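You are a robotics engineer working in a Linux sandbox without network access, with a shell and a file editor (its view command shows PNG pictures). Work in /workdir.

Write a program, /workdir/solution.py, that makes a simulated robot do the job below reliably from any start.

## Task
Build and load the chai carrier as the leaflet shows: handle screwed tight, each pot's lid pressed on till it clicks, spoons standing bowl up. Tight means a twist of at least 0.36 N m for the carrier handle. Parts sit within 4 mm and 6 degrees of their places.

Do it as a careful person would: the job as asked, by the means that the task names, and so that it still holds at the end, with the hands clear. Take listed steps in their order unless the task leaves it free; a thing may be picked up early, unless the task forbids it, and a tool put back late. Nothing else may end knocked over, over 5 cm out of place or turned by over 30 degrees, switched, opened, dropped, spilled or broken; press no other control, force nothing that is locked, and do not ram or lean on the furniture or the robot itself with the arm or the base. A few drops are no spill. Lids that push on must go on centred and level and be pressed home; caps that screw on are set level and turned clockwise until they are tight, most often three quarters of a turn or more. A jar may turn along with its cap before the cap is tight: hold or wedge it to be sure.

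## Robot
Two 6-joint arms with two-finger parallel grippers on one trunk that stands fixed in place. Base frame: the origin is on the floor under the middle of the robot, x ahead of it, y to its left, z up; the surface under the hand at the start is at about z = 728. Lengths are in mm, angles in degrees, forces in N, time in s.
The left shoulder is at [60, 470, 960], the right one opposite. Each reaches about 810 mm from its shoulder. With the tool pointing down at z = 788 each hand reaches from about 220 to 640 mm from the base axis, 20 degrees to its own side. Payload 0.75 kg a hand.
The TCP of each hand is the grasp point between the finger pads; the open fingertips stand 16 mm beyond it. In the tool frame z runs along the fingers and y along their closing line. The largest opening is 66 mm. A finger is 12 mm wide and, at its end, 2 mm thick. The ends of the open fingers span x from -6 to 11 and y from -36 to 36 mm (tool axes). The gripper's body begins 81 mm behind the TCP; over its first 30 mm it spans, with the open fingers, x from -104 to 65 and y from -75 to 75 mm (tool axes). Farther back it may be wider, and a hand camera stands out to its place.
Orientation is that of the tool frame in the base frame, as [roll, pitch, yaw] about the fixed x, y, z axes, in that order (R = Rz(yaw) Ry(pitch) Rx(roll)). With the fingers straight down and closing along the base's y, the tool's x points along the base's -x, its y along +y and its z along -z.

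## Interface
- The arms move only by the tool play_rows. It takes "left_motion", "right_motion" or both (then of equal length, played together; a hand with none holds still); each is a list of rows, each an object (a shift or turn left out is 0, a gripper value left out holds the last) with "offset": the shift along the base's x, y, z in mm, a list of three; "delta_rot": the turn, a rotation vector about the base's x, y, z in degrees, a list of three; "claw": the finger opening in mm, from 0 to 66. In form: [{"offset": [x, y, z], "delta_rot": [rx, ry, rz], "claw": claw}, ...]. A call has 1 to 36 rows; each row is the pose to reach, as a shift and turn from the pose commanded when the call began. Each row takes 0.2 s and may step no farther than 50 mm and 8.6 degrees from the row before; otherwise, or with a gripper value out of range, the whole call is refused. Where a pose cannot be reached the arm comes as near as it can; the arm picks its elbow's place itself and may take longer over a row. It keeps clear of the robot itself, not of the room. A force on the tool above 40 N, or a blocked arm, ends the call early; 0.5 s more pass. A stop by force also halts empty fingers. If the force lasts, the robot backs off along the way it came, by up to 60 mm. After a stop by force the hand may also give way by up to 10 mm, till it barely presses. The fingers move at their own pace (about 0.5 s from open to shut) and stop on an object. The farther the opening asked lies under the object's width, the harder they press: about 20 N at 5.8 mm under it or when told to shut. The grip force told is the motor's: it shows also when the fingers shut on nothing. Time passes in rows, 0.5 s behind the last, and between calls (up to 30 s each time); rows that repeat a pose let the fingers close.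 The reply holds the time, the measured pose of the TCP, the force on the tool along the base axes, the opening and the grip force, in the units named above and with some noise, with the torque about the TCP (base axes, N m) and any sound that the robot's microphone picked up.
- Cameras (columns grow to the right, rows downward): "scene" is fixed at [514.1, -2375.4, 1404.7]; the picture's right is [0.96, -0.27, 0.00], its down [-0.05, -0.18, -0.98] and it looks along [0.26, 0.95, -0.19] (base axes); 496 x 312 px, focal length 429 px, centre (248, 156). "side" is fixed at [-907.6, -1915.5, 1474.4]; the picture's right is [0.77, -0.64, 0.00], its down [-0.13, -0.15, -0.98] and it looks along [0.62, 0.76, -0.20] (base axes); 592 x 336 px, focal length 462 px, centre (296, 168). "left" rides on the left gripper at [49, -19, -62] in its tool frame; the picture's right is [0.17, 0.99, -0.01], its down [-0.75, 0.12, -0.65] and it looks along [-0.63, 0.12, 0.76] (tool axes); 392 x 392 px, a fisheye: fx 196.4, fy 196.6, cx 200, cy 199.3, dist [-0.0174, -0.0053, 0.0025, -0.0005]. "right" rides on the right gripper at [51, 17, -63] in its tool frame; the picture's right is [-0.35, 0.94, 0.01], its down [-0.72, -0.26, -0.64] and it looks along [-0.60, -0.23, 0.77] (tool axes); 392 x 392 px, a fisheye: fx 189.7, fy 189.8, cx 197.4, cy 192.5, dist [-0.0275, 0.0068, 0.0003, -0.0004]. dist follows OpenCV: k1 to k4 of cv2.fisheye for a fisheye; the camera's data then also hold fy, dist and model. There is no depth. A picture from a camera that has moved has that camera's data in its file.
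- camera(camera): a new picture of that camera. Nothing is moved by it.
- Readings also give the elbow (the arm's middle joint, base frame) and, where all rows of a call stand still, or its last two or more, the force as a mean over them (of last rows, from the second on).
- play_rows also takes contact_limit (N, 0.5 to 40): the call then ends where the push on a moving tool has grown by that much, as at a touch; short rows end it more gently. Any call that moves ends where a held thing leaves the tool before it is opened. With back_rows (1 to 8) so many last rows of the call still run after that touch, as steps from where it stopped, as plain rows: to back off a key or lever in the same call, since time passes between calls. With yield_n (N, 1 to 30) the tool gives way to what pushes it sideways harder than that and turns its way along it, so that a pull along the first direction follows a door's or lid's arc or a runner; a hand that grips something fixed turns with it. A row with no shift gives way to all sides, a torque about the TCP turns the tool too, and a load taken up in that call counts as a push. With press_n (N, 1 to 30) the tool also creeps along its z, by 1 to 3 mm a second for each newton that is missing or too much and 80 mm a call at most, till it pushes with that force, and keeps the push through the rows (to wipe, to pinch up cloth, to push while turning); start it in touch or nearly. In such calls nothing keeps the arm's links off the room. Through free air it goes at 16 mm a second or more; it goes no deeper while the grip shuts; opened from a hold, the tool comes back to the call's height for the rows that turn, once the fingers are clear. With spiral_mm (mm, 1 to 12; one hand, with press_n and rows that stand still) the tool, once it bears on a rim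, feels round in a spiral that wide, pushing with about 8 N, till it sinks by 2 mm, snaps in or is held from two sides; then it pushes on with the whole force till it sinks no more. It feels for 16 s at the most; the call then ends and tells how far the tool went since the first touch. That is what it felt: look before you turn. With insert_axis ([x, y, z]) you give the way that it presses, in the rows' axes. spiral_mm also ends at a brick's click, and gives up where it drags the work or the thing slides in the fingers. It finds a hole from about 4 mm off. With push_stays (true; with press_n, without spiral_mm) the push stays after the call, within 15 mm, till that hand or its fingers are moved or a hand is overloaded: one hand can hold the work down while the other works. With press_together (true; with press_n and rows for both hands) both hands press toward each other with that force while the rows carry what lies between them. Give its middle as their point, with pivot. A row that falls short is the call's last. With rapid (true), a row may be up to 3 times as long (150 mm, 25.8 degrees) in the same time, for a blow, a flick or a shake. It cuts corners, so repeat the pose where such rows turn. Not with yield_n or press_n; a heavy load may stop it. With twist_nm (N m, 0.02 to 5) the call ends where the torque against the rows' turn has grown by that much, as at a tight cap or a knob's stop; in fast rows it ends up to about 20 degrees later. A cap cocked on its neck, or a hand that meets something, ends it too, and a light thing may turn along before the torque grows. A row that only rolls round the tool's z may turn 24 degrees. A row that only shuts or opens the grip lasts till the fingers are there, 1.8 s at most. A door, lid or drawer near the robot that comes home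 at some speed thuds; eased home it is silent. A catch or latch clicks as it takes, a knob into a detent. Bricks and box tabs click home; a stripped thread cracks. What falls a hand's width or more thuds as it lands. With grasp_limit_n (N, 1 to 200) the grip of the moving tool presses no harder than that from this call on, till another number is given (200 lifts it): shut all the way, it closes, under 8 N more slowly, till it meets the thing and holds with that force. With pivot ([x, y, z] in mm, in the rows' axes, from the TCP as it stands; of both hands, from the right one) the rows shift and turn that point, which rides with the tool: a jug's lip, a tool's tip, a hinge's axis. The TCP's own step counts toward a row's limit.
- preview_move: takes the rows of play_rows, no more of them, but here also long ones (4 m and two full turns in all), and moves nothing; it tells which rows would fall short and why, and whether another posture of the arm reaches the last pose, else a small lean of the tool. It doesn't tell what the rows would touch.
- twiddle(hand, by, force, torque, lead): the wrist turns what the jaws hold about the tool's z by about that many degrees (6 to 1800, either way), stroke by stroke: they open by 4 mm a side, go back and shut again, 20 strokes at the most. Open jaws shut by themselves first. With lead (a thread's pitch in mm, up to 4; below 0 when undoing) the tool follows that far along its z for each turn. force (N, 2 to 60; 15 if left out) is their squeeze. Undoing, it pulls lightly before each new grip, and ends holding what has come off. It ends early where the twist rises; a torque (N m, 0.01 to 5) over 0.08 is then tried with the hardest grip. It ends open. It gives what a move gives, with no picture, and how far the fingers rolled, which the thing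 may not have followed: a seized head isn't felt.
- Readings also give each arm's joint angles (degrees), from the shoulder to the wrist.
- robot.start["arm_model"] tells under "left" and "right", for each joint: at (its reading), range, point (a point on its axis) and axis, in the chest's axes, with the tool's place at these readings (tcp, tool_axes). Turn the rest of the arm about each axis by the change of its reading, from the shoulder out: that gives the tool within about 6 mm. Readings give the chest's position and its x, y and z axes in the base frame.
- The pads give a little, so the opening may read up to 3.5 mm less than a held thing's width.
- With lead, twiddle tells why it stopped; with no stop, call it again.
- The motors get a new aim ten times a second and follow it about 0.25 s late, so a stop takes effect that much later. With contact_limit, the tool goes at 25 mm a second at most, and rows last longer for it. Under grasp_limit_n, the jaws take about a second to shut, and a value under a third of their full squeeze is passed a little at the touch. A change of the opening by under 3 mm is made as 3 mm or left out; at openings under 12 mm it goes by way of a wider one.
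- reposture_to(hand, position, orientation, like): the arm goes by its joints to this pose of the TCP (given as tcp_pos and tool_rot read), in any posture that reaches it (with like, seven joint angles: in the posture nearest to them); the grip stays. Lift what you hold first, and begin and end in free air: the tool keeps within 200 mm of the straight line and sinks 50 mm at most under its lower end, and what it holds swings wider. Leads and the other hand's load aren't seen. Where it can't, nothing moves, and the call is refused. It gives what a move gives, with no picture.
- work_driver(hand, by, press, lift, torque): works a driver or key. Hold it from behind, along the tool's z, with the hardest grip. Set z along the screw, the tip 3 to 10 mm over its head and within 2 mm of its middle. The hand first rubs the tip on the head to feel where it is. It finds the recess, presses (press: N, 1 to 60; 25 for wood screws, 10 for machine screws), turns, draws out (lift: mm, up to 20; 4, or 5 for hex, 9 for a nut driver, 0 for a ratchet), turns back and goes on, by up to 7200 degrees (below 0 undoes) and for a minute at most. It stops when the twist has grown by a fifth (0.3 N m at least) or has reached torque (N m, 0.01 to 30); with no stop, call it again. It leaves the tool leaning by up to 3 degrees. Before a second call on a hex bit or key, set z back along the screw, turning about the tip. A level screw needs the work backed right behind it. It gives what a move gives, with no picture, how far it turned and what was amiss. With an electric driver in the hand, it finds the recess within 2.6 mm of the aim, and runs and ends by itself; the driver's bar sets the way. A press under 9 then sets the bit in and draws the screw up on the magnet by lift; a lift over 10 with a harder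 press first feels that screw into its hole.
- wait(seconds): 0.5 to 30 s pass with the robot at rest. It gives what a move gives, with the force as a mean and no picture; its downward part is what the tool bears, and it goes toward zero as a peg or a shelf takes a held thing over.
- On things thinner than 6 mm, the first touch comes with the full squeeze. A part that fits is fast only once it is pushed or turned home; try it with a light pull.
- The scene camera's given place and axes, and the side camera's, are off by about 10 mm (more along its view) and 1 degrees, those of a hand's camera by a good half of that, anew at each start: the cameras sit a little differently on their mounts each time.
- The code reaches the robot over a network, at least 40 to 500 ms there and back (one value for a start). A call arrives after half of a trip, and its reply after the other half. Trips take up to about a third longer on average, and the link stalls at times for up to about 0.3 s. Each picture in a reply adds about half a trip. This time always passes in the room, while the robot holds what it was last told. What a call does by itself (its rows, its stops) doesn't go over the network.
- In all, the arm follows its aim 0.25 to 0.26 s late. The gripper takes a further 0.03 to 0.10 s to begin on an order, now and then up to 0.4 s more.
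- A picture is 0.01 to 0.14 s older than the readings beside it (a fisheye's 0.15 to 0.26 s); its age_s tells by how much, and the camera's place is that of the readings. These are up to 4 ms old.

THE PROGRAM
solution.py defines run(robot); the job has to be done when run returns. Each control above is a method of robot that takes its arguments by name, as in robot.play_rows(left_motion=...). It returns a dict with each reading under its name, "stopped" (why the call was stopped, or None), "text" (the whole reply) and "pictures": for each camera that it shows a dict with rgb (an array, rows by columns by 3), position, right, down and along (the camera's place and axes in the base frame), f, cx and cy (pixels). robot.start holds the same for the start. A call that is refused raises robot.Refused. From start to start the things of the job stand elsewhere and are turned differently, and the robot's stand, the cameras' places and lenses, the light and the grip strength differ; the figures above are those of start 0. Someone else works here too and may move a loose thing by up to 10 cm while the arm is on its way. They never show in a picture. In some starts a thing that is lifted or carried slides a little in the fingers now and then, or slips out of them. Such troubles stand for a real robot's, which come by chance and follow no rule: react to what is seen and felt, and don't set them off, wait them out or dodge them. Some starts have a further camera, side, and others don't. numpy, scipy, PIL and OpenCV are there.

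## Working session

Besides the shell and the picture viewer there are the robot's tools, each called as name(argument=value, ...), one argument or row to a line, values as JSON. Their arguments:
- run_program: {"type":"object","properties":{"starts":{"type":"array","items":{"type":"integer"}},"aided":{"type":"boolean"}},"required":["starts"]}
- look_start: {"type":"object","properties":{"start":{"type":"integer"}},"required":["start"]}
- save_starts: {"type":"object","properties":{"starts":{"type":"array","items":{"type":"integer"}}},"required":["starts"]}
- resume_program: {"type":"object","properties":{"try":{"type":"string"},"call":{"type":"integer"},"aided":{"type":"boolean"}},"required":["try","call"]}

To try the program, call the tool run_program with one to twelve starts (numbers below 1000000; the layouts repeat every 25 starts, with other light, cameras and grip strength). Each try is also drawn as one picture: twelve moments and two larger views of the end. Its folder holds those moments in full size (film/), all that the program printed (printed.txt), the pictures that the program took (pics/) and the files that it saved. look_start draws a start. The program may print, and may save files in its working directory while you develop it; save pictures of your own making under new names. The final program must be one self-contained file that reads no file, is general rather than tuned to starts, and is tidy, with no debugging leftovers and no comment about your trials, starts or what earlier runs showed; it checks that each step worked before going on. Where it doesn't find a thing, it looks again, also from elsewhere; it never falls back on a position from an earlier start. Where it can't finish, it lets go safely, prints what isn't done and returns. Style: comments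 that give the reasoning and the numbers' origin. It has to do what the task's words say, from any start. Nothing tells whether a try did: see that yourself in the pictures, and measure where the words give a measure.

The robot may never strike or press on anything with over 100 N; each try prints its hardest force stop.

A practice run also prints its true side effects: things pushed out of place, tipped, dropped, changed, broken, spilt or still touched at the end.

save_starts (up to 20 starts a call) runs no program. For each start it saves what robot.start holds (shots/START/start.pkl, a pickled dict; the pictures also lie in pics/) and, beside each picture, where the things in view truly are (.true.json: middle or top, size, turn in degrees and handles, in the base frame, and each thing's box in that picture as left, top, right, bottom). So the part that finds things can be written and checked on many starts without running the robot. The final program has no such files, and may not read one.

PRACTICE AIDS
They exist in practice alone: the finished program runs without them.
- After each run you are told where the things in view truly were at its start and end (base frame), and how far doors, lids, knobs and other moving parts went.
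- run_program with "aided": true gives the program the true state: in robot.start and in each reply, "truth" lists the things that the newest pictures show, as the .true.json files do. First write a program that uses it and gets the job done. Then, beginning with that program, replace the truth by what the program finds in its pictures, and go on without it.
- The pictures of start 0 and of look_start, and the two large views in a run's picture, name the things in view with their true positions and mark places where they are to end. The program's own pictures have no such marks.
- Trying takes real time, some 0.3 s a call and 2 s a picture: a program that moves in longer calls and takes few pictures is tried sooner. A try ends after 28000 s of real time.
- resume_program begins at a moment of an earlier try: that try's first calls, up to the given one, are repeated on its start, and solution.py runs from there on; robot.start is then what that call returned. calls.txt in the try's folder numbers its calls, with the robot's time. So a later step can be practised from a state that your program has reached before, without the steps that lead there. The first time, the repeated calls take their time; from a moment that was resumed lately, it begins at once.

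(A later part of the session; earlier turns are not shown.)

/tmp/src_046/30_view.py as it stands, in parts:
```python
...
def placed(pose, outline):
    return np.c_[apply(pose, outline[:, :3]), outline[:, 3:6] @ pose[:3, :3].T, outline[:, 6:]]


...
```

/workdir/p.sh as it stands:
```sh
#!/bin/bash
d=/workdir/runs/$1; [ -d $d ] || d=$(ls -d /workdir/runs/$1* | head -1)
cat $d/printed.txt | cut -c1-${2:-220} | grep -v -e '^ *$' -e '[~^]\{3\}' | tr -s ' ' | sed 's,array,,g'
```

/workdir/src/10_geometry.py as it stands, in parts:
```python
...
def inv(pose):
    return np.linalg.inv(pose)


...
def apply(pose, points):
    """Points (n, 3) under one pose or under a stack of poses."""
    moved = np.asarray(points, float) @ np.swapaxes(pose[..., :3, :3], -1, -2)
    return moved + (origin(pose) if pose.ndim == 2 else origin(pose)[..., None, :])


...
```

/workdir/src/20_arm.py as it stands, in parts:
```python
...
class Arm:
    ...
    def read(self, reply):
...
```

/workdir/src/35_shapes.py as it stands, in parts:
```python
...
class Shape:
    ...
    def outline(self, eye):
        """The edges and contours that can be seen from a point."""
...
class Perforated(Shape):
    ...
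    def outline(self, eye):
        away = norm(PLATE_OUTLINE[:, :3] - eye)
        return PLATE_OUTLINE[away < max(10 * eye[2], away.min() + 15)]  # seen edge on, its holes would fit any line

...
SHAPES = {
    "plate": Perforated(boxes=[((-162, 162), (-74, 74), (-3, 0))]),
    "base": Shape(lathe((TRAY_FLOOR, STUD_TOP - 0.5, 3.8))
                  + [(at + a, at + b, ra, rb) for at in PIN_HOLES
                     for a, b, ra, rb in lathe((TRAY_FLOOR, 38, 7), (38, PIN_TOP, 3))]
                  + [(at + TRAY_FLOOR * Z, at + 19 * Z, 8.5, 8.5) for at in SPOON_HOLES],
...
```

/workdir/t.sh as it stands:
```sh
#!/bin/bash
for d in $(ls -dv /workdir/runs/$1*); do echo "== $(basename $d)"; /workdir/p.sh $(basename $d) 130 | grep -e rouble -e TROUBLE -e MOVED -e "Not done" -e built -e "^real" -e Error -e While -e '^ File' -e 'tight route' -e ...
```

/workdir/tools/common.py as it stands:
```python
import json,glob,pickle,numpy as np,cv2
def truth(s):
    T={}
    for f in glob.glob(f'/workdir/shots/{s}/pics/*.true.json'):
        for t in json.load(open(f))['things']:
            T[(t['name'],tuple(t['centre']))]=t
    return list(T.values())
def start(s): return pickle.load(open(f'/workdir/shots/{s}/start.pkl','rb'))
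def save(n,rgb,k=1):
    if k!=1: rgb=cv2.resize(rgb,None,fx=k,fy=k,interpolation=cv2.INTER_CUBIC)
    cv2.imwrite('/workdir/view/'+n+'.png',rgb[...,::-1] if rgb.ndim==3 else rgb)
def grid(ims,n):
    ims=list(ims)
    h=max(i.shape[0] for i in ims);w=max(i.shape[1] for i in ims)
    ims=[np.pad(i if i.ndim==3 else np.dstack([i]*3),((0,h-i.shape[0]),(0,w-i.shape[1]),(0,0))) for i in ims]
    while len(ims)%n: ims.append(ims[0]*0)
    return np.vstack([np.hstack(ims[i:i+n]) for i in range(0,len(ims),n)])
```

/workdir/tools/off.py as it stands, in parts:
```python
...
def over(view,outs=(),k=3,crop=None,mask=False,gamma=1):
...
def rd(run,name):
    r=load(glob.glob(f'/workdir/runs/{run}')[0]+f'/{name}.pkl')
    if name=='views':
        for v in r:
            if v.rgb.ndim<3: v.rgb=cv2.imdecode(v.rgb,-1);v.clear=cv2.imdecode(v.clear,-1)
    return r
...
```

```bash
cd /workdir; ./t.sh 050 26 | grep -v "^real"
```

```text
== 050_start175
Trouble with the sleeve on the stud: the right arm cannot reach [551. 26. 744.].
[105/41] TROUBLE Trouble at insert>lower>move
[493/89] !!MOVED cutting glass [403.0, 269.0, 762.0] [453.0, 228.0, 762.0] 0 hands [100, 697]
Trouble with glass 2 in its hole: the glass is not where it should be.
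[494/90] TROUBLE Trouble at insert>fetch>pick>grasp>look_closely
The carrier is built and loaded.
== 050_start176
The carrier is built and loaded.
== 050_start178
[776/128] !!MOVED stirring spoon [428.0, 28.0, 783.0] [301.0, -239.0, 784.0] 2 hands [689, 77]
Trouble with the near spoon in its hole: the spoon is not where it should be.
[776/129] TROUBLE Trouble at insert>fetch>pick>grasp>look_closely
The carrier is built and loaded.
== 050_start179
[559/92] !!MOVED cutting glass [306.0, 310.0, 765.0] [294.0, 219.0, 765.0] 0 hands [113, 683]
Trouble with glass 6 in its hole: the glass is not where it should be.
[560/93] TROUBLE Trouble at insert>fetch>pick>grasp>look_closely
The carrier is built and loaded.
== 050_start180
[741/127] !!MOVED stirring spoon [447.0, 13.0, 787.0] [363.0, -323.0, 788.0] 2 hands [768, 76]
The carrier is built and loaded.
== 050_start181
Trouble with the handle screwed on tight: the handle cannot be placed as it is held.
[232/72] TROUBLE Trouble at screw_on_handle>insert>hover>best_place
The carrier is built and loaded.
== 050_start182
Trouble with the white lid pressed on: no hand can get at the white lid.
[717/116] TROUBLE Trouble at insert>fetch>pick>grasp>get_ready
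Trouble with the white lid pressed on: no loose white lid is to be seen.
[768/137] TROUBLE Trouble at insert>choose
Trouble with the far spoon in its hole: the spoon is not where it should be.
[873/165] TROUBLE Trouble at insert>fetch>pick>grasp>look_closely
Trouble with the far spoon in its hole: the spoon is not where it should be.
[887/169] TROUBLE Trouble at insert>fetch>pick>grasp>look_closely
Trouble with the far spoon in its hole: the spoon is not where it should be.
[940/192] TROUBLE Trouble at insert>fetch>grasp>look_closely
Trouble with the far spoon in its hole: no hand can get at the spoon.
[990/214] TROUBLE Trouble at insert>fetch>pick>grasp>get_ready
Trouble with the far spoon in its hole: no hand can get at the spoon.
[1038/236] TROUBLE Trouble at insert>fetch>pick>grasp>get_ready
Not done: the far spoon in its hole; the near spoon in its hole.
== 050_start183
[250/70] !!MOVED carrier handle [360.0, -81.0, 845.0] [428.0, -11.0, 769.0] 98 hands [496, 129]
[251/70] !!MOVED carrier handle [428.0, -11.0, 769.0] [432.0, -14.0, 760.0] 99 hands [503, 180]
Trouble with the handle screwed on tight: the handle does not sit in its place.
[259/74] TROUBLE Trouble at screw_on_handle>insert>inspect
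Trouble with the handle screwed on tight: the handle is not where it should be.
[279/81] TROUBLE Trouble at screw_on_handle>insert>fetch>pick>grasp>look_closely
Trouble with the handle screwed on tight: no hand can get at the handle.
[333/105] TROUBLE Trouble at screw_on_handle>insert>fetch>pick>grasp>get_ready
Trouble with the handle screwed on tight: no hand can get at the handle.
[385/128] TROUBLE Trouble at screw_on_handle>insert>fetch>pick>grasp>get_ready
Trouble with the handle screwed on tight: no loose handle is to be seen.
[443/152] TROUBLE Trouble at screw_on_handle>insert>choose
Not done: the handle screwed on tight; glass 1 in its hole; glass 2 in its hole; glass 3 in its hole; glass 4 in its hole; glass 5
== 050_start184
Trouble with the handle screwed on tight: no hand can get at the handle.
[218/67] TROUBLE Trouble at screw_on_handle>insert>fetch>pick>grasp>get_ready
Trouble with the handle screwed on tight: the handle cannot be placed as it is held.
[264/78] TROUBLE Trouble at screw_on_handle>insert>hover>best_place
The carrier is built and loaded.
== 050_start185
The carrier is built and loaded.
== 050_start186
Trouble with the sleeve on the stud: the sleeve cannot be placed as it is held.
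[95/40] TROUBLE Trouble at insert>hover>best_place
The carrier is built and loaded.
== 050_start187
Trouble with the handle screwed on tight: the handle cannot be placed as it is held.
[239/74] TROUBLE Trouble at screw_on_handle>insert>hover>best_place
The carrier is built and loaded.
```

```bash
cd /workdir; ./p.sh 050_start183 170 | sed -n '/CHECKPOINT 3 /,/no hand/p'; ./p.sh 050_start182 170 | sed -n '/CHECKPOINT 13 /,/Not done/p' | grep -v -e press -e 'carrier 0' -e ' over ' -e enter -e eased -e snap -e ' at \[' -e width
```

```text
[221/65] CHECKPOINT 3 clock 431.1
[221/65] PLAN handle right True 4.83 21.14 70.0 [ 0. 10.3 63.1] [364. -72.4 778.1]
[226/66] seen handle 1.6 [ 1.1 0.3 -0.7 0.6 -0.3 -0.1]
[230/66] at [-0.1 -0.5 1. 0.3 -0. -0.3]
[231/66] width 9.0 [-1. -0.5 1.1 0.2 -0.1 -0.3]
[233/67] hold handle 0.69 73 [ 3.8 -2.2 13.4 0.1 -5.1 -1.3] 9.0
[237/68] hold handle 0.61 81 [-1.7 0.3 2.9 -0.4 12.3 -0.2] 9.2
[237/68] carrier 0.79 66 [-0.8 -0.4 0.7 -0. 0. -0.1]
[243/69] hold handle 0.49 83 [-1.2 -0. 1.2 -0. 0.6 -0.5] 9.2
[243/69] carrier 0.79 128 [ 0.9 -0.3 0.9 -0.1 0.1 0.1]
[246/69] over [0.2 0.5 2.5]
[247/69] enter 1.0 [-0.9 0.6 -9.3] [-6.1 -4.6 5.1]
[249/70] carrier 0.82 152 [ 0.4 0.3 1.3 -0.1 0.1 0. ]
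[249/70] down True [ 0.7 0.1 -6. ] [(([15.6, -4.2]), 41.0, 13)]
[250/70] !!MOVED carrier handle [360.0, -81.0, 845.0] [428.0, -11.0, 769.0] 98 hands [496, 129]
[251/70] !!MOVED carrier handle [428.0, -11.0, 769.0] [432.0, -14.0, 760.0] 99 hands [503, 180]
[252/71] carrier 0.37 209 [ 9.2 -8.7 -7.1 0. -0.3 0.2]
[252/71] INSPECT handle 0.49 0.84 0.82 [ 0.4 0.9 -0.3] 5.89 []
Trouble with the handle screwed on tight: the handle does not sit in its place.
[259/74] TROUBLE Trouble at screw_on_handle>insert>inspect
[265/75] carrier 0.28 301 [-1.6 1.2 0.6 -0. 0.1 -0.4]
[275/80] looked again [('glass', ([508.2, 175.9, 771.8]), 11), ('glass', ([470.6, 269.2, 771.4]), 11), ('glass', ([650.2, 238.8, 772.3]), 12), ('green lid'
[275/80] PLAN handle left True 0.58 13.87 21.0 [ 0.9 0. 135.8] [363.6 -72.9 777.1]
[279/81] seen handle 0.52 [-1. -3.1 0.6 -0.9 0. 3.8]
Trouble with the handle screwed on tight: the handle is not where it should be.
[279/81] TROUBLE Trouble at screw_on_handle>insert>fetch>pick>grasp>look_closely
[284/82] carrier 0.28 311 [-1.6 1.1 1.5 0. 0.2 -0.5]
[333/105] looked again [('glass', ([508.2, 176.1, 771.9]), 11), ('glass', ([470.4, 269.4, 771.8]), 11), ('glass', ([650.6, 238.6, 772.1]), 13), ('green lid
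[333/105] PLAN handle left True inf 131.61 35.0 [-0. -3.7 71.6] [363.6 -72.9 777.1]
Trouble with the handle screwed on tight: no hand can get at the handle.
[717/116] CHECKPOINT 13 clock 1192.7
[717/116] PLAN white lid left True inf 0.02 0.0 [ 2.5 0. 31. ] [ 417.3 -203.6 786.9]
[717/116] TROUBLE Trouble at insert>fetch>pick>grasp>get_ready
[768/137] looked again []
[768/137] TROUBLE Trouble at insert>choose
[810/156] looked again []
[810/156] PLAN white lid right True 3.8 35.0 35.0 [ 5.7 1. 28.4] [ 416.5 -203.5 787.2]
[814/157] seen white lid 1.53 [ 1. -0.5 0.7 -0. 0. -0. ]
[822/158] hold white lid 0.91 44 [ 0.2 -0.1 -0.5 0. 0. -0. ] 15.1
[825/159] hold white lid 0.77 44 [-0.1 0.3 0.5 -0. -0. -0. ] 15.1
[843/159] down True [ 0.5 -0.2 -0.7] [(([127.3, 40.2]), 66.0, 0)]
[846/160] INSPECT white lid 1.02 1.2 0.91 [1. 0.2 0.2] 2.33 [(([127.3, 40.2]), 66.0, 0)]
[846/160] CHECKPOINT 14 clock 1408.7
[846/160] PLAN green lid right True 0.54 0.05 0.0 [ 2.3 0.9 31. ] [ 337.7 -203.3 787.4]
[849/161] seen green lid 1.58 [ 0.2 -0.2 0. -0. 0. -0. ]
[856/162] hold green lid 0.83 72 [-0.2 -0.2 -1.1 0. -0. -0. ] 15.3
[858/163] hold green lid 0.78 72 [ 0.2 0.2 0.3 -0. -0. 0. ] 15.3
[867/163] down True [-0.5 -0.7 -1.2] [(([128.7, -40.8]), 66.0, 0)]
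[870/164] INSPECT green lid 1.47 1.67 0.99 [-1.3 -0.6 -1.6] 3.31 [(([128.7, -40.8]), 66.0, 0)]
[870/164] CHECKPOINT 15 clock 1439.3
[870/164] PLAN spoon right True 1.33 6.12 7.5 [ 3.8 -0. 86.6] [435.9 -76.1 735.3]
[873/165] seen spoon 0.94 [ 0.8 -0.1 -0. -0.1 1. -3.5]
Trouble with the far spoon in its hole: the spoon is not where it should be.
[873/165] TROUBLE Trouble at insert>fetch>pick>grasp>look_closely
[883/168] spoon [-22. -0. 6.] 0.68 0.14
[883/168] spoon [22. 0. 6.] 0 0.1
[883/168] spoon [ 67.6 -90.2 6. ] 1.56 1.23
[883/168] spoon [ 92.9 -108.3 6. ] 1.53 1.15
[883/168] spoon [ -88. -142.2 6.1] 0.8 0.35
[883/168] looked again [('spoon', ([597.4, -72.6, 786. ]), 458), ('spoon', ([574.1, -95. , 786. ]), 426)]
[883/168] PLAN spoon right True 1.13 20.05 20.0 [-1.1 0. 87.3] [435.5 -73. 736. ]
[887/169] seen spoon 0.38 [-0.4 0.8 -0. -1. -0.6 5.4]
Trouble with the far spoon in its hole: the spoon is not where it should be.
[887/169] TROUBLE Trouble at insert>fetch>pick>grasp>look_closely
[898/173] spoon [-22. 0. 6.] 0.43 0.36
[898/173] spoon [22. 0. 6.] 0.25 0.22
[898/173] spoon [ 28.5 -35.6 6.5] 1.07 0.83
[898/173] spoon [ 10.6 -14.4 6.5] 0.73 0.54
[935/191] spoon [-22. 0. 6.] 0.72 0.44
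[935/191] spoon [22. 0. 6.] 0.57 0.33
[935/191] spoon [116.7 6.1 6.5] 0.7 0.47
[935/191] spoon [-4.6 3.3 6.5] 0.67 0.39
[935/191] spoon [ -7.4 -27.7 6.5] 0.86 0.49
[935/191] looked again [('spoon', ([653.9, -68.2, 786.7]), 506)]
[935/191] PLAN spoon right False 13.01 46.77 46.62 [-3.4 3.4 76.1] [658.1 -65.4 726.9]
[940/192] seen spoon 0.6 [-0.5 0.8 -0. -0.6 -0.5 -7.9]
Trouble with the far spoon in its hole: the spoon is not where it should be.
[940/192] TROUBLE Trouble at insert>fetch>grasp>look_closely
[952/196] spoon [-22. 0. 6.] 0.63 0.52
[952/196] spoon [22. 0. 6.] 0.72 0.51
[952/196] spoon [127.9 -1.1 6.5] 0.9 0.72
[952/196] spoon [-17.1 -19. 6.5] 1.07 0.85
[990/214] spoon [-22. 0. 6.] 0.52 0.39
[990/214] spoon [22. 0. 6.] 0.71 0.4
[990/214] spoon [124.9 4.5 6.5] 0.79 0.61
[990/214] looked again [('spoon', ([682.3, -16.1, 786. ]), 560)]
[990/214] PLAN spoon left True inf 3.06 0.0 [ 2.5 0. 87. ] [435.4 -75.7 735.4]
Trouble with the far spoon in its hole: no hand can get at the spoon.
[990/214] TROUBLE Trouble at insert>fetch>pick>grasp>get_ready
[1001/218] spoon [-22. 0. 6.] 0.96 0.61
[1001/218] spoon [22. 0. 6.] 0.64 0.61
[1038/236] spoon [-22. 0. 6.] 1.02 0.65
[1038/236] spoon [22. 0. 6.] 0.81 0.62
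[1038/236] spoon [ 4.3 -1.3 5.5] 0.94 0.67
[1038/236] looked again [('spoon', ([681.6, -17.1, 781.8]), 559), ('spoon', ([ 671.7, -171.6, 786.5]), 471)]
[1038/236] PLAN spoon left True inf 1.8 0.0 [ 2.5 0. 87. ] [435.4 -75.6 735.5]
Trouble with the far spoon in its hole: no hand can get at the spoon.
[1038/236] TROUBLE Trouble at insert>fetch>pick>grasp>get_ready
[1041/236] PUSH right 1.35 36.8 106.0 -8.39 14.0 -70.0 [48.6 83. 5.1]
[1047/236] towed [-1.3 0.6 -1.4 -0.1 -0.2 -0.2] [([420.0, -103.0, 749.0], 79.0, 0)] [([420.0, -103.0, 833.0], -151.0, 0)]
[1051/237] PUSH right 0.39 0.09 67.43 1.93 7.0 -140.0 [-3.6 85.3 4.6]
[1057/237] towed [ 1.2 -1.4 -0.2 -0. -0.2 -0.4] [([471.0, -110.0, 749.0], 81.0, 0)] [([471.0, -110.0, 833.0], -149.0, 0)]
[1061/238] PLAN rest right True 1.29 15.98 16.0 [-89. 23.9 19.3] [294.5 -88.1 720.1]
[1065/239] seen rest 2.0 [ 0.2 -1. 0.6 0. 0.1 -0.2]
[1070/240] hold rest 0.72 123 [ 2.7 -0.1 -0.6 0. -1.1 -0.5] 10.9
[1073/241] hold rest 0.75 122 [ 2.3 -0.2 -1.1 -0.1 -0.3 0. ] 10.9
[1075/241] put [ 0.1 0.7 -0.4]
[1078/242] seen rest 1.96 [-1. 1.1 0. -0. 0. 0. ]
[1078/242] CHECKPOINT 16 clock 1836.9
Not done: the far spoon in its hole; the near spoon in its hole.
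```

```bash
cd /workdir; for s in 181 184 187; do ./p.sh 050_start$s 170 | sed -n '/CHECKPOINT 3 /,/INSPECT handle/p' | grep -e PLAN -e hold -e down -e Trouble -e seen; echo; done;  for s in 175 186; do ./p.sh 050_start$s 170 | sed -n '/CHECKPOINT 0 /,/CHECKPOINT 1 /p' | grep -e PLAN -e hold -e down -e Trouble -e enter -e carrier -e put; echo; done
```

```text
[217/69] PLAN handle right True 3.9 29.66 63.0 [ 0. 10. 64.3] [364.7 -18.8 780.3]
[223/70] seen handle 1.63 [ 0.6 1.9 0.8 -1.1 1. -1.2]
[229/71] hold handle 0.8 68 [ 2.4 -0.9 0.8 -0.2 -8.3 -0.2] 8.8
[232/72] hold handle 0.8 70 [ 0.1 0.4 -2.9 0. -6.3 -0.1] 9.0
Trouble with the handle screwed on tight: the handle cannot be placed as it is held.
[232/72] TROUBLE Trouble at screw_on_handle>insert>hover>best_place
[235/73] hold handle 0.83 69 [ 1.3 -0.4 1.6 -0.2 -2.6 -0.4] 9.0
[239/74] seen handle 1.63 [ 0.1 -1.9 -2.3 1.3 -1.4 -0.2]
[249/78] PLAN handle right True 3.83 34.21 56.0 [ 0. 9.7 65.5] [364.5 -18. 780.5]
[253/79] seen handle 1.52 [ 1.3 -0.2 0.2 -1.3 -1.8 -1.2]
[261/80] hold handle 0.84 65 [ 0.3 -0.7 -1.3 -0.3 -0.6 -0.2] 8.8
[266/81] hold handle 0.89 63 [-0.2 0.6 -1.1 0.1 1.1 0.3] 8.8
[273/82] down True [1.1 0.3 1.6] [(([-1. , 0.1]), 47.0, 0)]

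[218/67] PLAN handle left True inf 128.63 35.0 [-0. -3.7 71.6] [358.9 12. 768.4]
Trouble with the handle screwed on tight: no hand can get at the handle.
[218/67] TROUBLE Trouble at screw_on_handle>insert>fetch>pick>grasp>get_ready
[231/71] PLAN handle right False 10.67 3.37 0.0 [ 0. 10. 71.3] [ 579.6 -207.1 734.3]
[234/72] seen handle 1.72 [ 0.2 0.5 0.2 -2.1 -0.5 -0.3]
[243/73] hold handle 0.93 118 [-0. -0.1 -0.5 -0.2 0.3 0.3] 9.0
[246/74] hold handle 0.87 119 [-0.1 0.2 -0.1 -0.1 0. -0.1] 9.0
[251/75] seen handle 1.78 [ 0.1 1.5 -1.3 -0.9 -0.6 0.3]
[251/75] PLAN handle right True 3.18 36.0 56.0 [ 0. 9.7 65.5] [358.4 12.3 768.8]
[254/76] seen handle 1.98 [ 0.3 -1.1 1.1 3.1 -1.4 0.1]
[261/77] hold handle 0.87 102 [ 1.1 -0.5 -0.5 -0.5 -6.3 0.2] 9.0
[264/78] hold handle 0.91 119 [ 2.1 0.1 -0.2 0.5 -19.3 -0.5] 9.0
Trouble with the handle screwed on tight: the handle cannot be placed as it is held.
[264/78] TROUBLE Trouble at screw_on_handle>insert>hover>best_place
[267/79] hold handle 0.9 119 [-0.5 -0.1 0.1 0.2 -2.2 0.2] 9.0
[272/80] seen handle 1.8 [ 0.6 0.5 -1.2 2.6 -0.8 0.1]
[320/102] PLAN handle right True 4.35 36.27 56.0 [ 0. 9.7 65.5] [358.6 12.5 768.8]
[324/103] seen handle 1.92 [ 1.1 -0.9 1.6 -0.5 0.6 0.3]
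[329/104] hold handle 0.88 99 [-0.3 0.4 -0.7 1. -0.8 -0.4] 9.0
[332/105] hold handle 0.94 99 [-0. 0.2 -0.1 0.7 0.1 -0.4] 9.0
[340/106] down True [ 0.9 0.6 -1.1] [(([0., 0.]), 47.0, 0)]

[230/72] PLAN handle right True 5.1 14.71 77.0 [ 0. 9.2 66.7] [358. -3.6 775.1]
[233/73] seen handle 1.17 [-0.3 -0.1 -0.5 1.5 -1.1 1.1]
[239/74] hold handle 0.71 83 [-1.2 -0.9 10.8 -0.2 13. 1. ] 9.2
Trouble with the handle screwed on tight: the handle cannot be placed as it is held.
[239/74] TROUBLE Trouble at screw_on_handle>insert>hover>best_place
[241/75] hold handle 0.65 83 [ 0.1 -0.7 -3. 0.3 1.8 0.8] 9.2
[246/76] seen handle 1.15 [ 0.5 -0.1 0.5 2.5 0. 0.3]
[256/80] PLAN handle right True 4.14 30.05 63.0 [ 0. 7.8 68.8] [357.6 -4.1 775.8]
[259/81] seen handle 1.35 [ 1. 0.3 0.2 0.5 -0.3 -1. ]
[267/82] hold handle 0.78 83 [-0.3 0.4 -0.3 0.1 6.5 0.1] 9.2
[270/83] hold handle 0.81 82 [ 0.4 0. -0.2 -0. 0.3 0.1] 9.2
[278/84] down True [0.4 0.8 1.3] [(([-2.5, -1.4]), 47.0, 2)]

[84/38] PLAN sleeve right True 2.58 35.0 34.92 [ 1.3 3.5 27. ] [553.2 24.1 722. ]
[94/40] hold sleeve 0.95 41 [-0.1 -0.2 1.2 0.5 2.1 0.3] 20.0
[97/41] hold sleeve 0.94 36 [-1.4 -0.1 -0.2 0. -0. 0. ] 19.4
[97/41] carrier 0.75 159 [-4.1 -0.2 -4.7 -0.1 -0.1 -0. ]
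[102/41] enter 1.0 [3.9 2. 2.4] [0.5 0.2 5.8]
[103/41] enter 1.8 [ -2.8 -3.3 -10.5] [ 0.4 -1.1 -4.8]
Trouble with the sleeve on the stud: the right arm cannot reach [551. 26. 744.].
[105/41] TROUBLE Trouble at insert>lower>move
[109/42] hold sleeve 0.76 33 [ 0. 0.2 -0.7 -0. 0. -0. ] 19.2
[111/42] put [ 2.5 0.4 -1.7]
[117/44] carrier 0.9 342 [ 4.1 -0.9 -2.6 -0.4 -0.1 -0.1]
[124/47] PLAN sleeve right True 2.52 35.0 35.0 [-0.3 0. 29.9] [552.1 24.2 720.3]
[133/49] hold sleeve 0.96 47 [-0.1 -0. 0.1 -0. -0. 0. ] 20.6
[136/50] hold sleeve 0.89 47 [ 0. -0.1 0. 0. 0. -0. ] 20.6
[136/50] carrier 0.84 171 [-1.1 -0.6 -0. -0.4 0.1 0.3]
[142/50] enter 1.0 [ 0.4 -0.1 -2.3] [-14.4 -13.4 6.6]
[143/50] enter 1.8 [ -3. -3.2 -15.2] [ 5.8 3.6 -5.1]
[146/50] down True [1.5 1.2 0.1] [(([0., 0.]), 5.0, 0)]
[149/51] carrier 0.87 169 [-1. -0.5 -0. -0.2 0.1 0.1]

[84/38] PLAN sleeve right True 2.35 35.01 34.76 [-0.1 0.3 29.9] [558.6 21.8 736.9]
[95/40] hold sleeve 0.97 43 [ 2. -0.2 0.5 0. -3. 0. ] 19.2
Trouble with the sleeve on the stud: the sleeve cannot be placed as it is held.
[95/40] TROUBLE Trouble at insert>hover>best_place
[99/41] hold sleeve 0.98 44 [ 0.1 -0. 0.1 0. 0. -0. ] 19.2
[100/41] put [ 0.3 0.1 -0.9]
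[107/43] carrier 0.8 345 [ 1.3 1. -2.8 -0.4 -0.2 -0.2]
[114/46] PLAN sleeve right True 2.15 35.02 35.0 [-0.1 0.3 29.9] [559.5 20.4 733.9]
[125/48] hold sleeve 0.95 41 [ 0.3 -0.2 -0.6 0. 0. -0. ] 19.2
[127/49] hold sleeve 0.93 41 [-0. -0.2 -0. 0. 0. -0. ] 19.2
[127/49] carrier 0.94 238 [-1.3 -0.9 0.1 -0.3 0.1 0.3]
[133/49] enter 1.0 [-0.7 -1. -8.1] [-11.1 -9.3 3.9]
[136/49] down True [ 2.3 0.9 -0. ] [(([-0., 1.]), 5.0, 0)]
[139/50] carrier 0.86 222 [-0.1 1. 0.3 -0.1 0.2 0. ]
```

```bash
cd /workdir/tools && cat > x.py <<'E'
from off import *
rows=[]
for d in sorted(glob.glob('/workdir/runs/04[4-9]*')+glob.glob('/workdir/runs/05*')):
    run=d.split('/')[-1]
    L=open(d+'/printed.txt').read().split('\n');G=None
    for i,l in enumerate(L):
        if 'PLAN handle' in l and 'inf' not in l:
            if G is None: G=max(x[3].get('right_grip_force',0) for x in rd(run,'log'))
            holds=[];res=''
            for m in L[i+1:]:
                if 'PLAN' in m or 'enter' in m: break
                if 'hold handle' in m:
                    w=m.split('hold handle')[1];v=w.split('[')[1].split(']')[0].split();holds.append(f"{w.split()[0]}/{v[2]}/{v[4]}")
            z=float(l.split('[')[2].split(']')[0].split()[2])
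            if holds: rows.append((z,run,G,l.split()[6:8],' '.join(holds)))
for r in sorted(rows): print(*r)
ims=[]
for run,idx in (('050_start183',(65,66,67,68,69)),('050_start187',(73,))):
  V=rd(run,'views');R=[(r[0],*r[3]) for r in rd(run,'rec')]
  for i in idx:
    v=V[i];c=[r for r in R if r[0] in('hold','seen') and r[1]==i]
    ims.append(over(v,[placed(r[3],SHAPES['handle'].outline(apply(inv(r[3]),v.eye))) for r in c],1.4))
save('a',grid(ims,3))
E
python3 x.py
```

```text
63.1 050_start183 33.7 ['21.14', '70.0'] 0.69/13.4/-5.1 0.61/2.9/12.3 0.49/1.2/0.6
64.3 050_start181 31.8 ['29.66', '63.0'] 0.8/0.8/-8.3 0.8/-2.9/-6.3 0.83/1.6/-2.6
65.5 046_start154 30.7 ['35.5', '56.0'] 0.82/1.4/-2.7 0.9/-2.8/3.
65.5 048_start168 24.0 ['35.12', '56.0'] 0.72/-1.2/-0.2 0.94/0.5/0.3
65.5 048_start169 31.9 ['33.96', '56.0'] 0.92/0.5/-4. 0.9/-0.5/-5.2 0.91/0.1/-0.
65.5 049_start193 33.8 ['34.82', '56.0'] 0.87/0.3/-0.1 0.87/-0.4/0.1
65.5 050_start179 25.9 ['36.59', '56.0'] 0.8/1.5/-20.3 0.86/-3.2/-3.7
65.5 050_start181 31.8 ['34.21', '56.0'] 0.84/-1.3/-0.6 0.89/-1.1/1.1
65.5 050_start184 26.7 ['36.0', '56.0'] 0.87/-0.5/-6.3 0.91/-0.2/-19.3 0.9/0.1/-2.2
65.5 050_start184 26.7 ['36.27', '56.0'] 0.88/-0.7/-0.8 0.94/-0.1/0.1
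66.7 050_start187 22.0 ['14.71', '77.0'] 0.71/10.8/13. 0.65/-3./1.8
68.7 050_start180 33.8 ['20.45', '21.16'] 0.79/-0.7/-0.8 0.81/-0.2/-0.1
68.8 046_start151 33.8 ['29.02', '63.0'] 0.82/-1.1/2.6 0.73/-3.4/6.5 0.76/-0.9/0.5
68.8 049_start171 27.9 ['29.05', '63.0'] 0.83/3.6/1.4 0.84/-2./-1.3
68.8 050_start175 33.9 ['28.54', '63.0'] 0.78/1./-0.2 0.81/0.3/0.8
68.8 050_start187 22.0 ['30.05', '63.0'] 0.78/-0.3/6.5 0.81/-0.2/0.3
69.7 046_start0 20.8 ['34.93', '56.0'] 0.78/2.1/0.8 0.8/-4.5/-2.5
69.7 048_start165 33.8 ['35.81', '56.0'] 0.73/-0.7/0.6 0.82/-0.1/-0.6
71.3 050_start184 26.7 ['3.37', '0.0'] 0.93/-0.5/0.3 0.87/-0.1/0.
73.7 048_start167 24.0 ['19.78', '84.0'] 0.9/0.7/-0.6 0.86/0.5/-0.4
73.7 049_start167 24.0 ['20.71', '84.0'] 0.91/1.1/-0.6 0.88/0.4/-0.5
73.7 049_start174 24.9 ['20.5', '84.0'] 0.9/-0.3/-0.1 0.85/-0.6/0.3
74.4 046_start152 26.7 ['44.69', '56.0'] 0.8/4.9/1. 0.91/-1.2/-2.6 0.87/0.4/1.
74.4 049_start177 28.8 ['42.83', '56.0'] 0.84/-0.6/-0. 0.92/-0.3/-0.2
76.3 046_start0 20.8 ['27.93', '63.0'] 0.83/0.2/-2.6 0.78/0.1/-7.8 0.81/-0.4/-2.
78.7 047_start162 33.8 ['14.43', '77.0'] 0.68/3.4/2.1 0.84/-3.5/-0.6
79.8 047_start161 27.9 ['21.67', '70.0'] 0.77/-0.7/-0.2 0.9/-0.2/0.1
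79.8 050_start180 33.8 ['50.1', '42.0'] 0.8/-2.1/0.1 0.79/0.1/0.1
79.8 050_start186 33.8 ['20.99', '70.0'] 0.81/-0.1/2. 0.92/1.1/-0.2
84.6 047_start159 33.8 ['7.46', '84.0'] 0.92/-0.2/-0.5 0.86/-0.3/0.1
84.6 048_start159 33.7 ['6.51', '84.0'] 0.95/-0.2/0. 0.87/-0./-0.
87.1 047_start156 27.1 ['21.5', '70.0'] 0.96/-1.3/-0.9 0.98/0.1/0.4
90.7 048_start166 25.8 ['14.52', '77.0'] 0.84/-1.2/0.1 0.91/-0.7/-0.3
90.7 049_start166 25.7 ['14.87', '77.0'] 0.84/-1./-0.2 0.84/2.6/1.
93.7 046_start170 33.8 ['39.58', '56.0'] 0.71/0.9/0.7 0.77/-0.4/-0.4
96.4 047_start157 32.9 ['43.49', '56.0'] 0.77/0.3/-0.1 0.85/-0.3/-0.6
96.4 050_start176 34.1 ['43.58', '56.0'] 0.84/-1.5/-1.8 0.89/1.3/1.9
96.4 050_start182 20.7 ['44.04', '56.0'] 0.84/-1.8/-0.7 0.88/0.3/0.9
102.5 049_start177 28.8 ['4.77', '1.0'] 0.79/2.5/5.9 0.8/-3.3/-5.8
109.8 046_start151 33.8 ['14.07', '76.0'] 0.86/1./1.9 0.95/1.1/1.9
131.2 049_start172 23.9 ['1.97', '90.0'] 0.76/-0.1/2.1 0.85/0.8/0.2
131.2 049_start172 23.9 ['2.09', '90.0'] 0.86/-0.8/-1.1 0.91/0.3/1.5 0.94/-0.3/-0.1 0.87/0.9/-2.8
131.2 049_start177 28.8 ['1.15', '90.0'] 0.71/0.6/-1. 0.73/-1.5/1.
131.2 050_start185 34.1 ['13.13', '90.0'] 0.85/-0.2/-0.5 0.88/0.4/0.2
133.4 047_start63 21.9 ['16.02', '76.0'] 0.83/0./2.2 0.85/-0.6/-1.6
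133.4 048_start164 33.8 ['42.14', '76.0'] 0.44/7.8/-9.3 0.83/-5.2/-14.3 0.87/0.7/0.1
133.4 048_start63 21.8 ['16.45', '76.0'] 0.75/-0.7/0.3 0.78/-0.2/0.1
133.4 049_start188 33.9 ['18.17', '76.0'] 0.83/1.5/5.8 0.9/0.3/0.2
135.7 050_start178 33.9 ['14.26', '14.0'] 0.84/1./-0.6 0.85/-0.3/0.3
137.0 046_start153 23.1 ['13.16', '14.0'] 0.76/-2.7/-1.1 0.8/-0.1/-0.6
```

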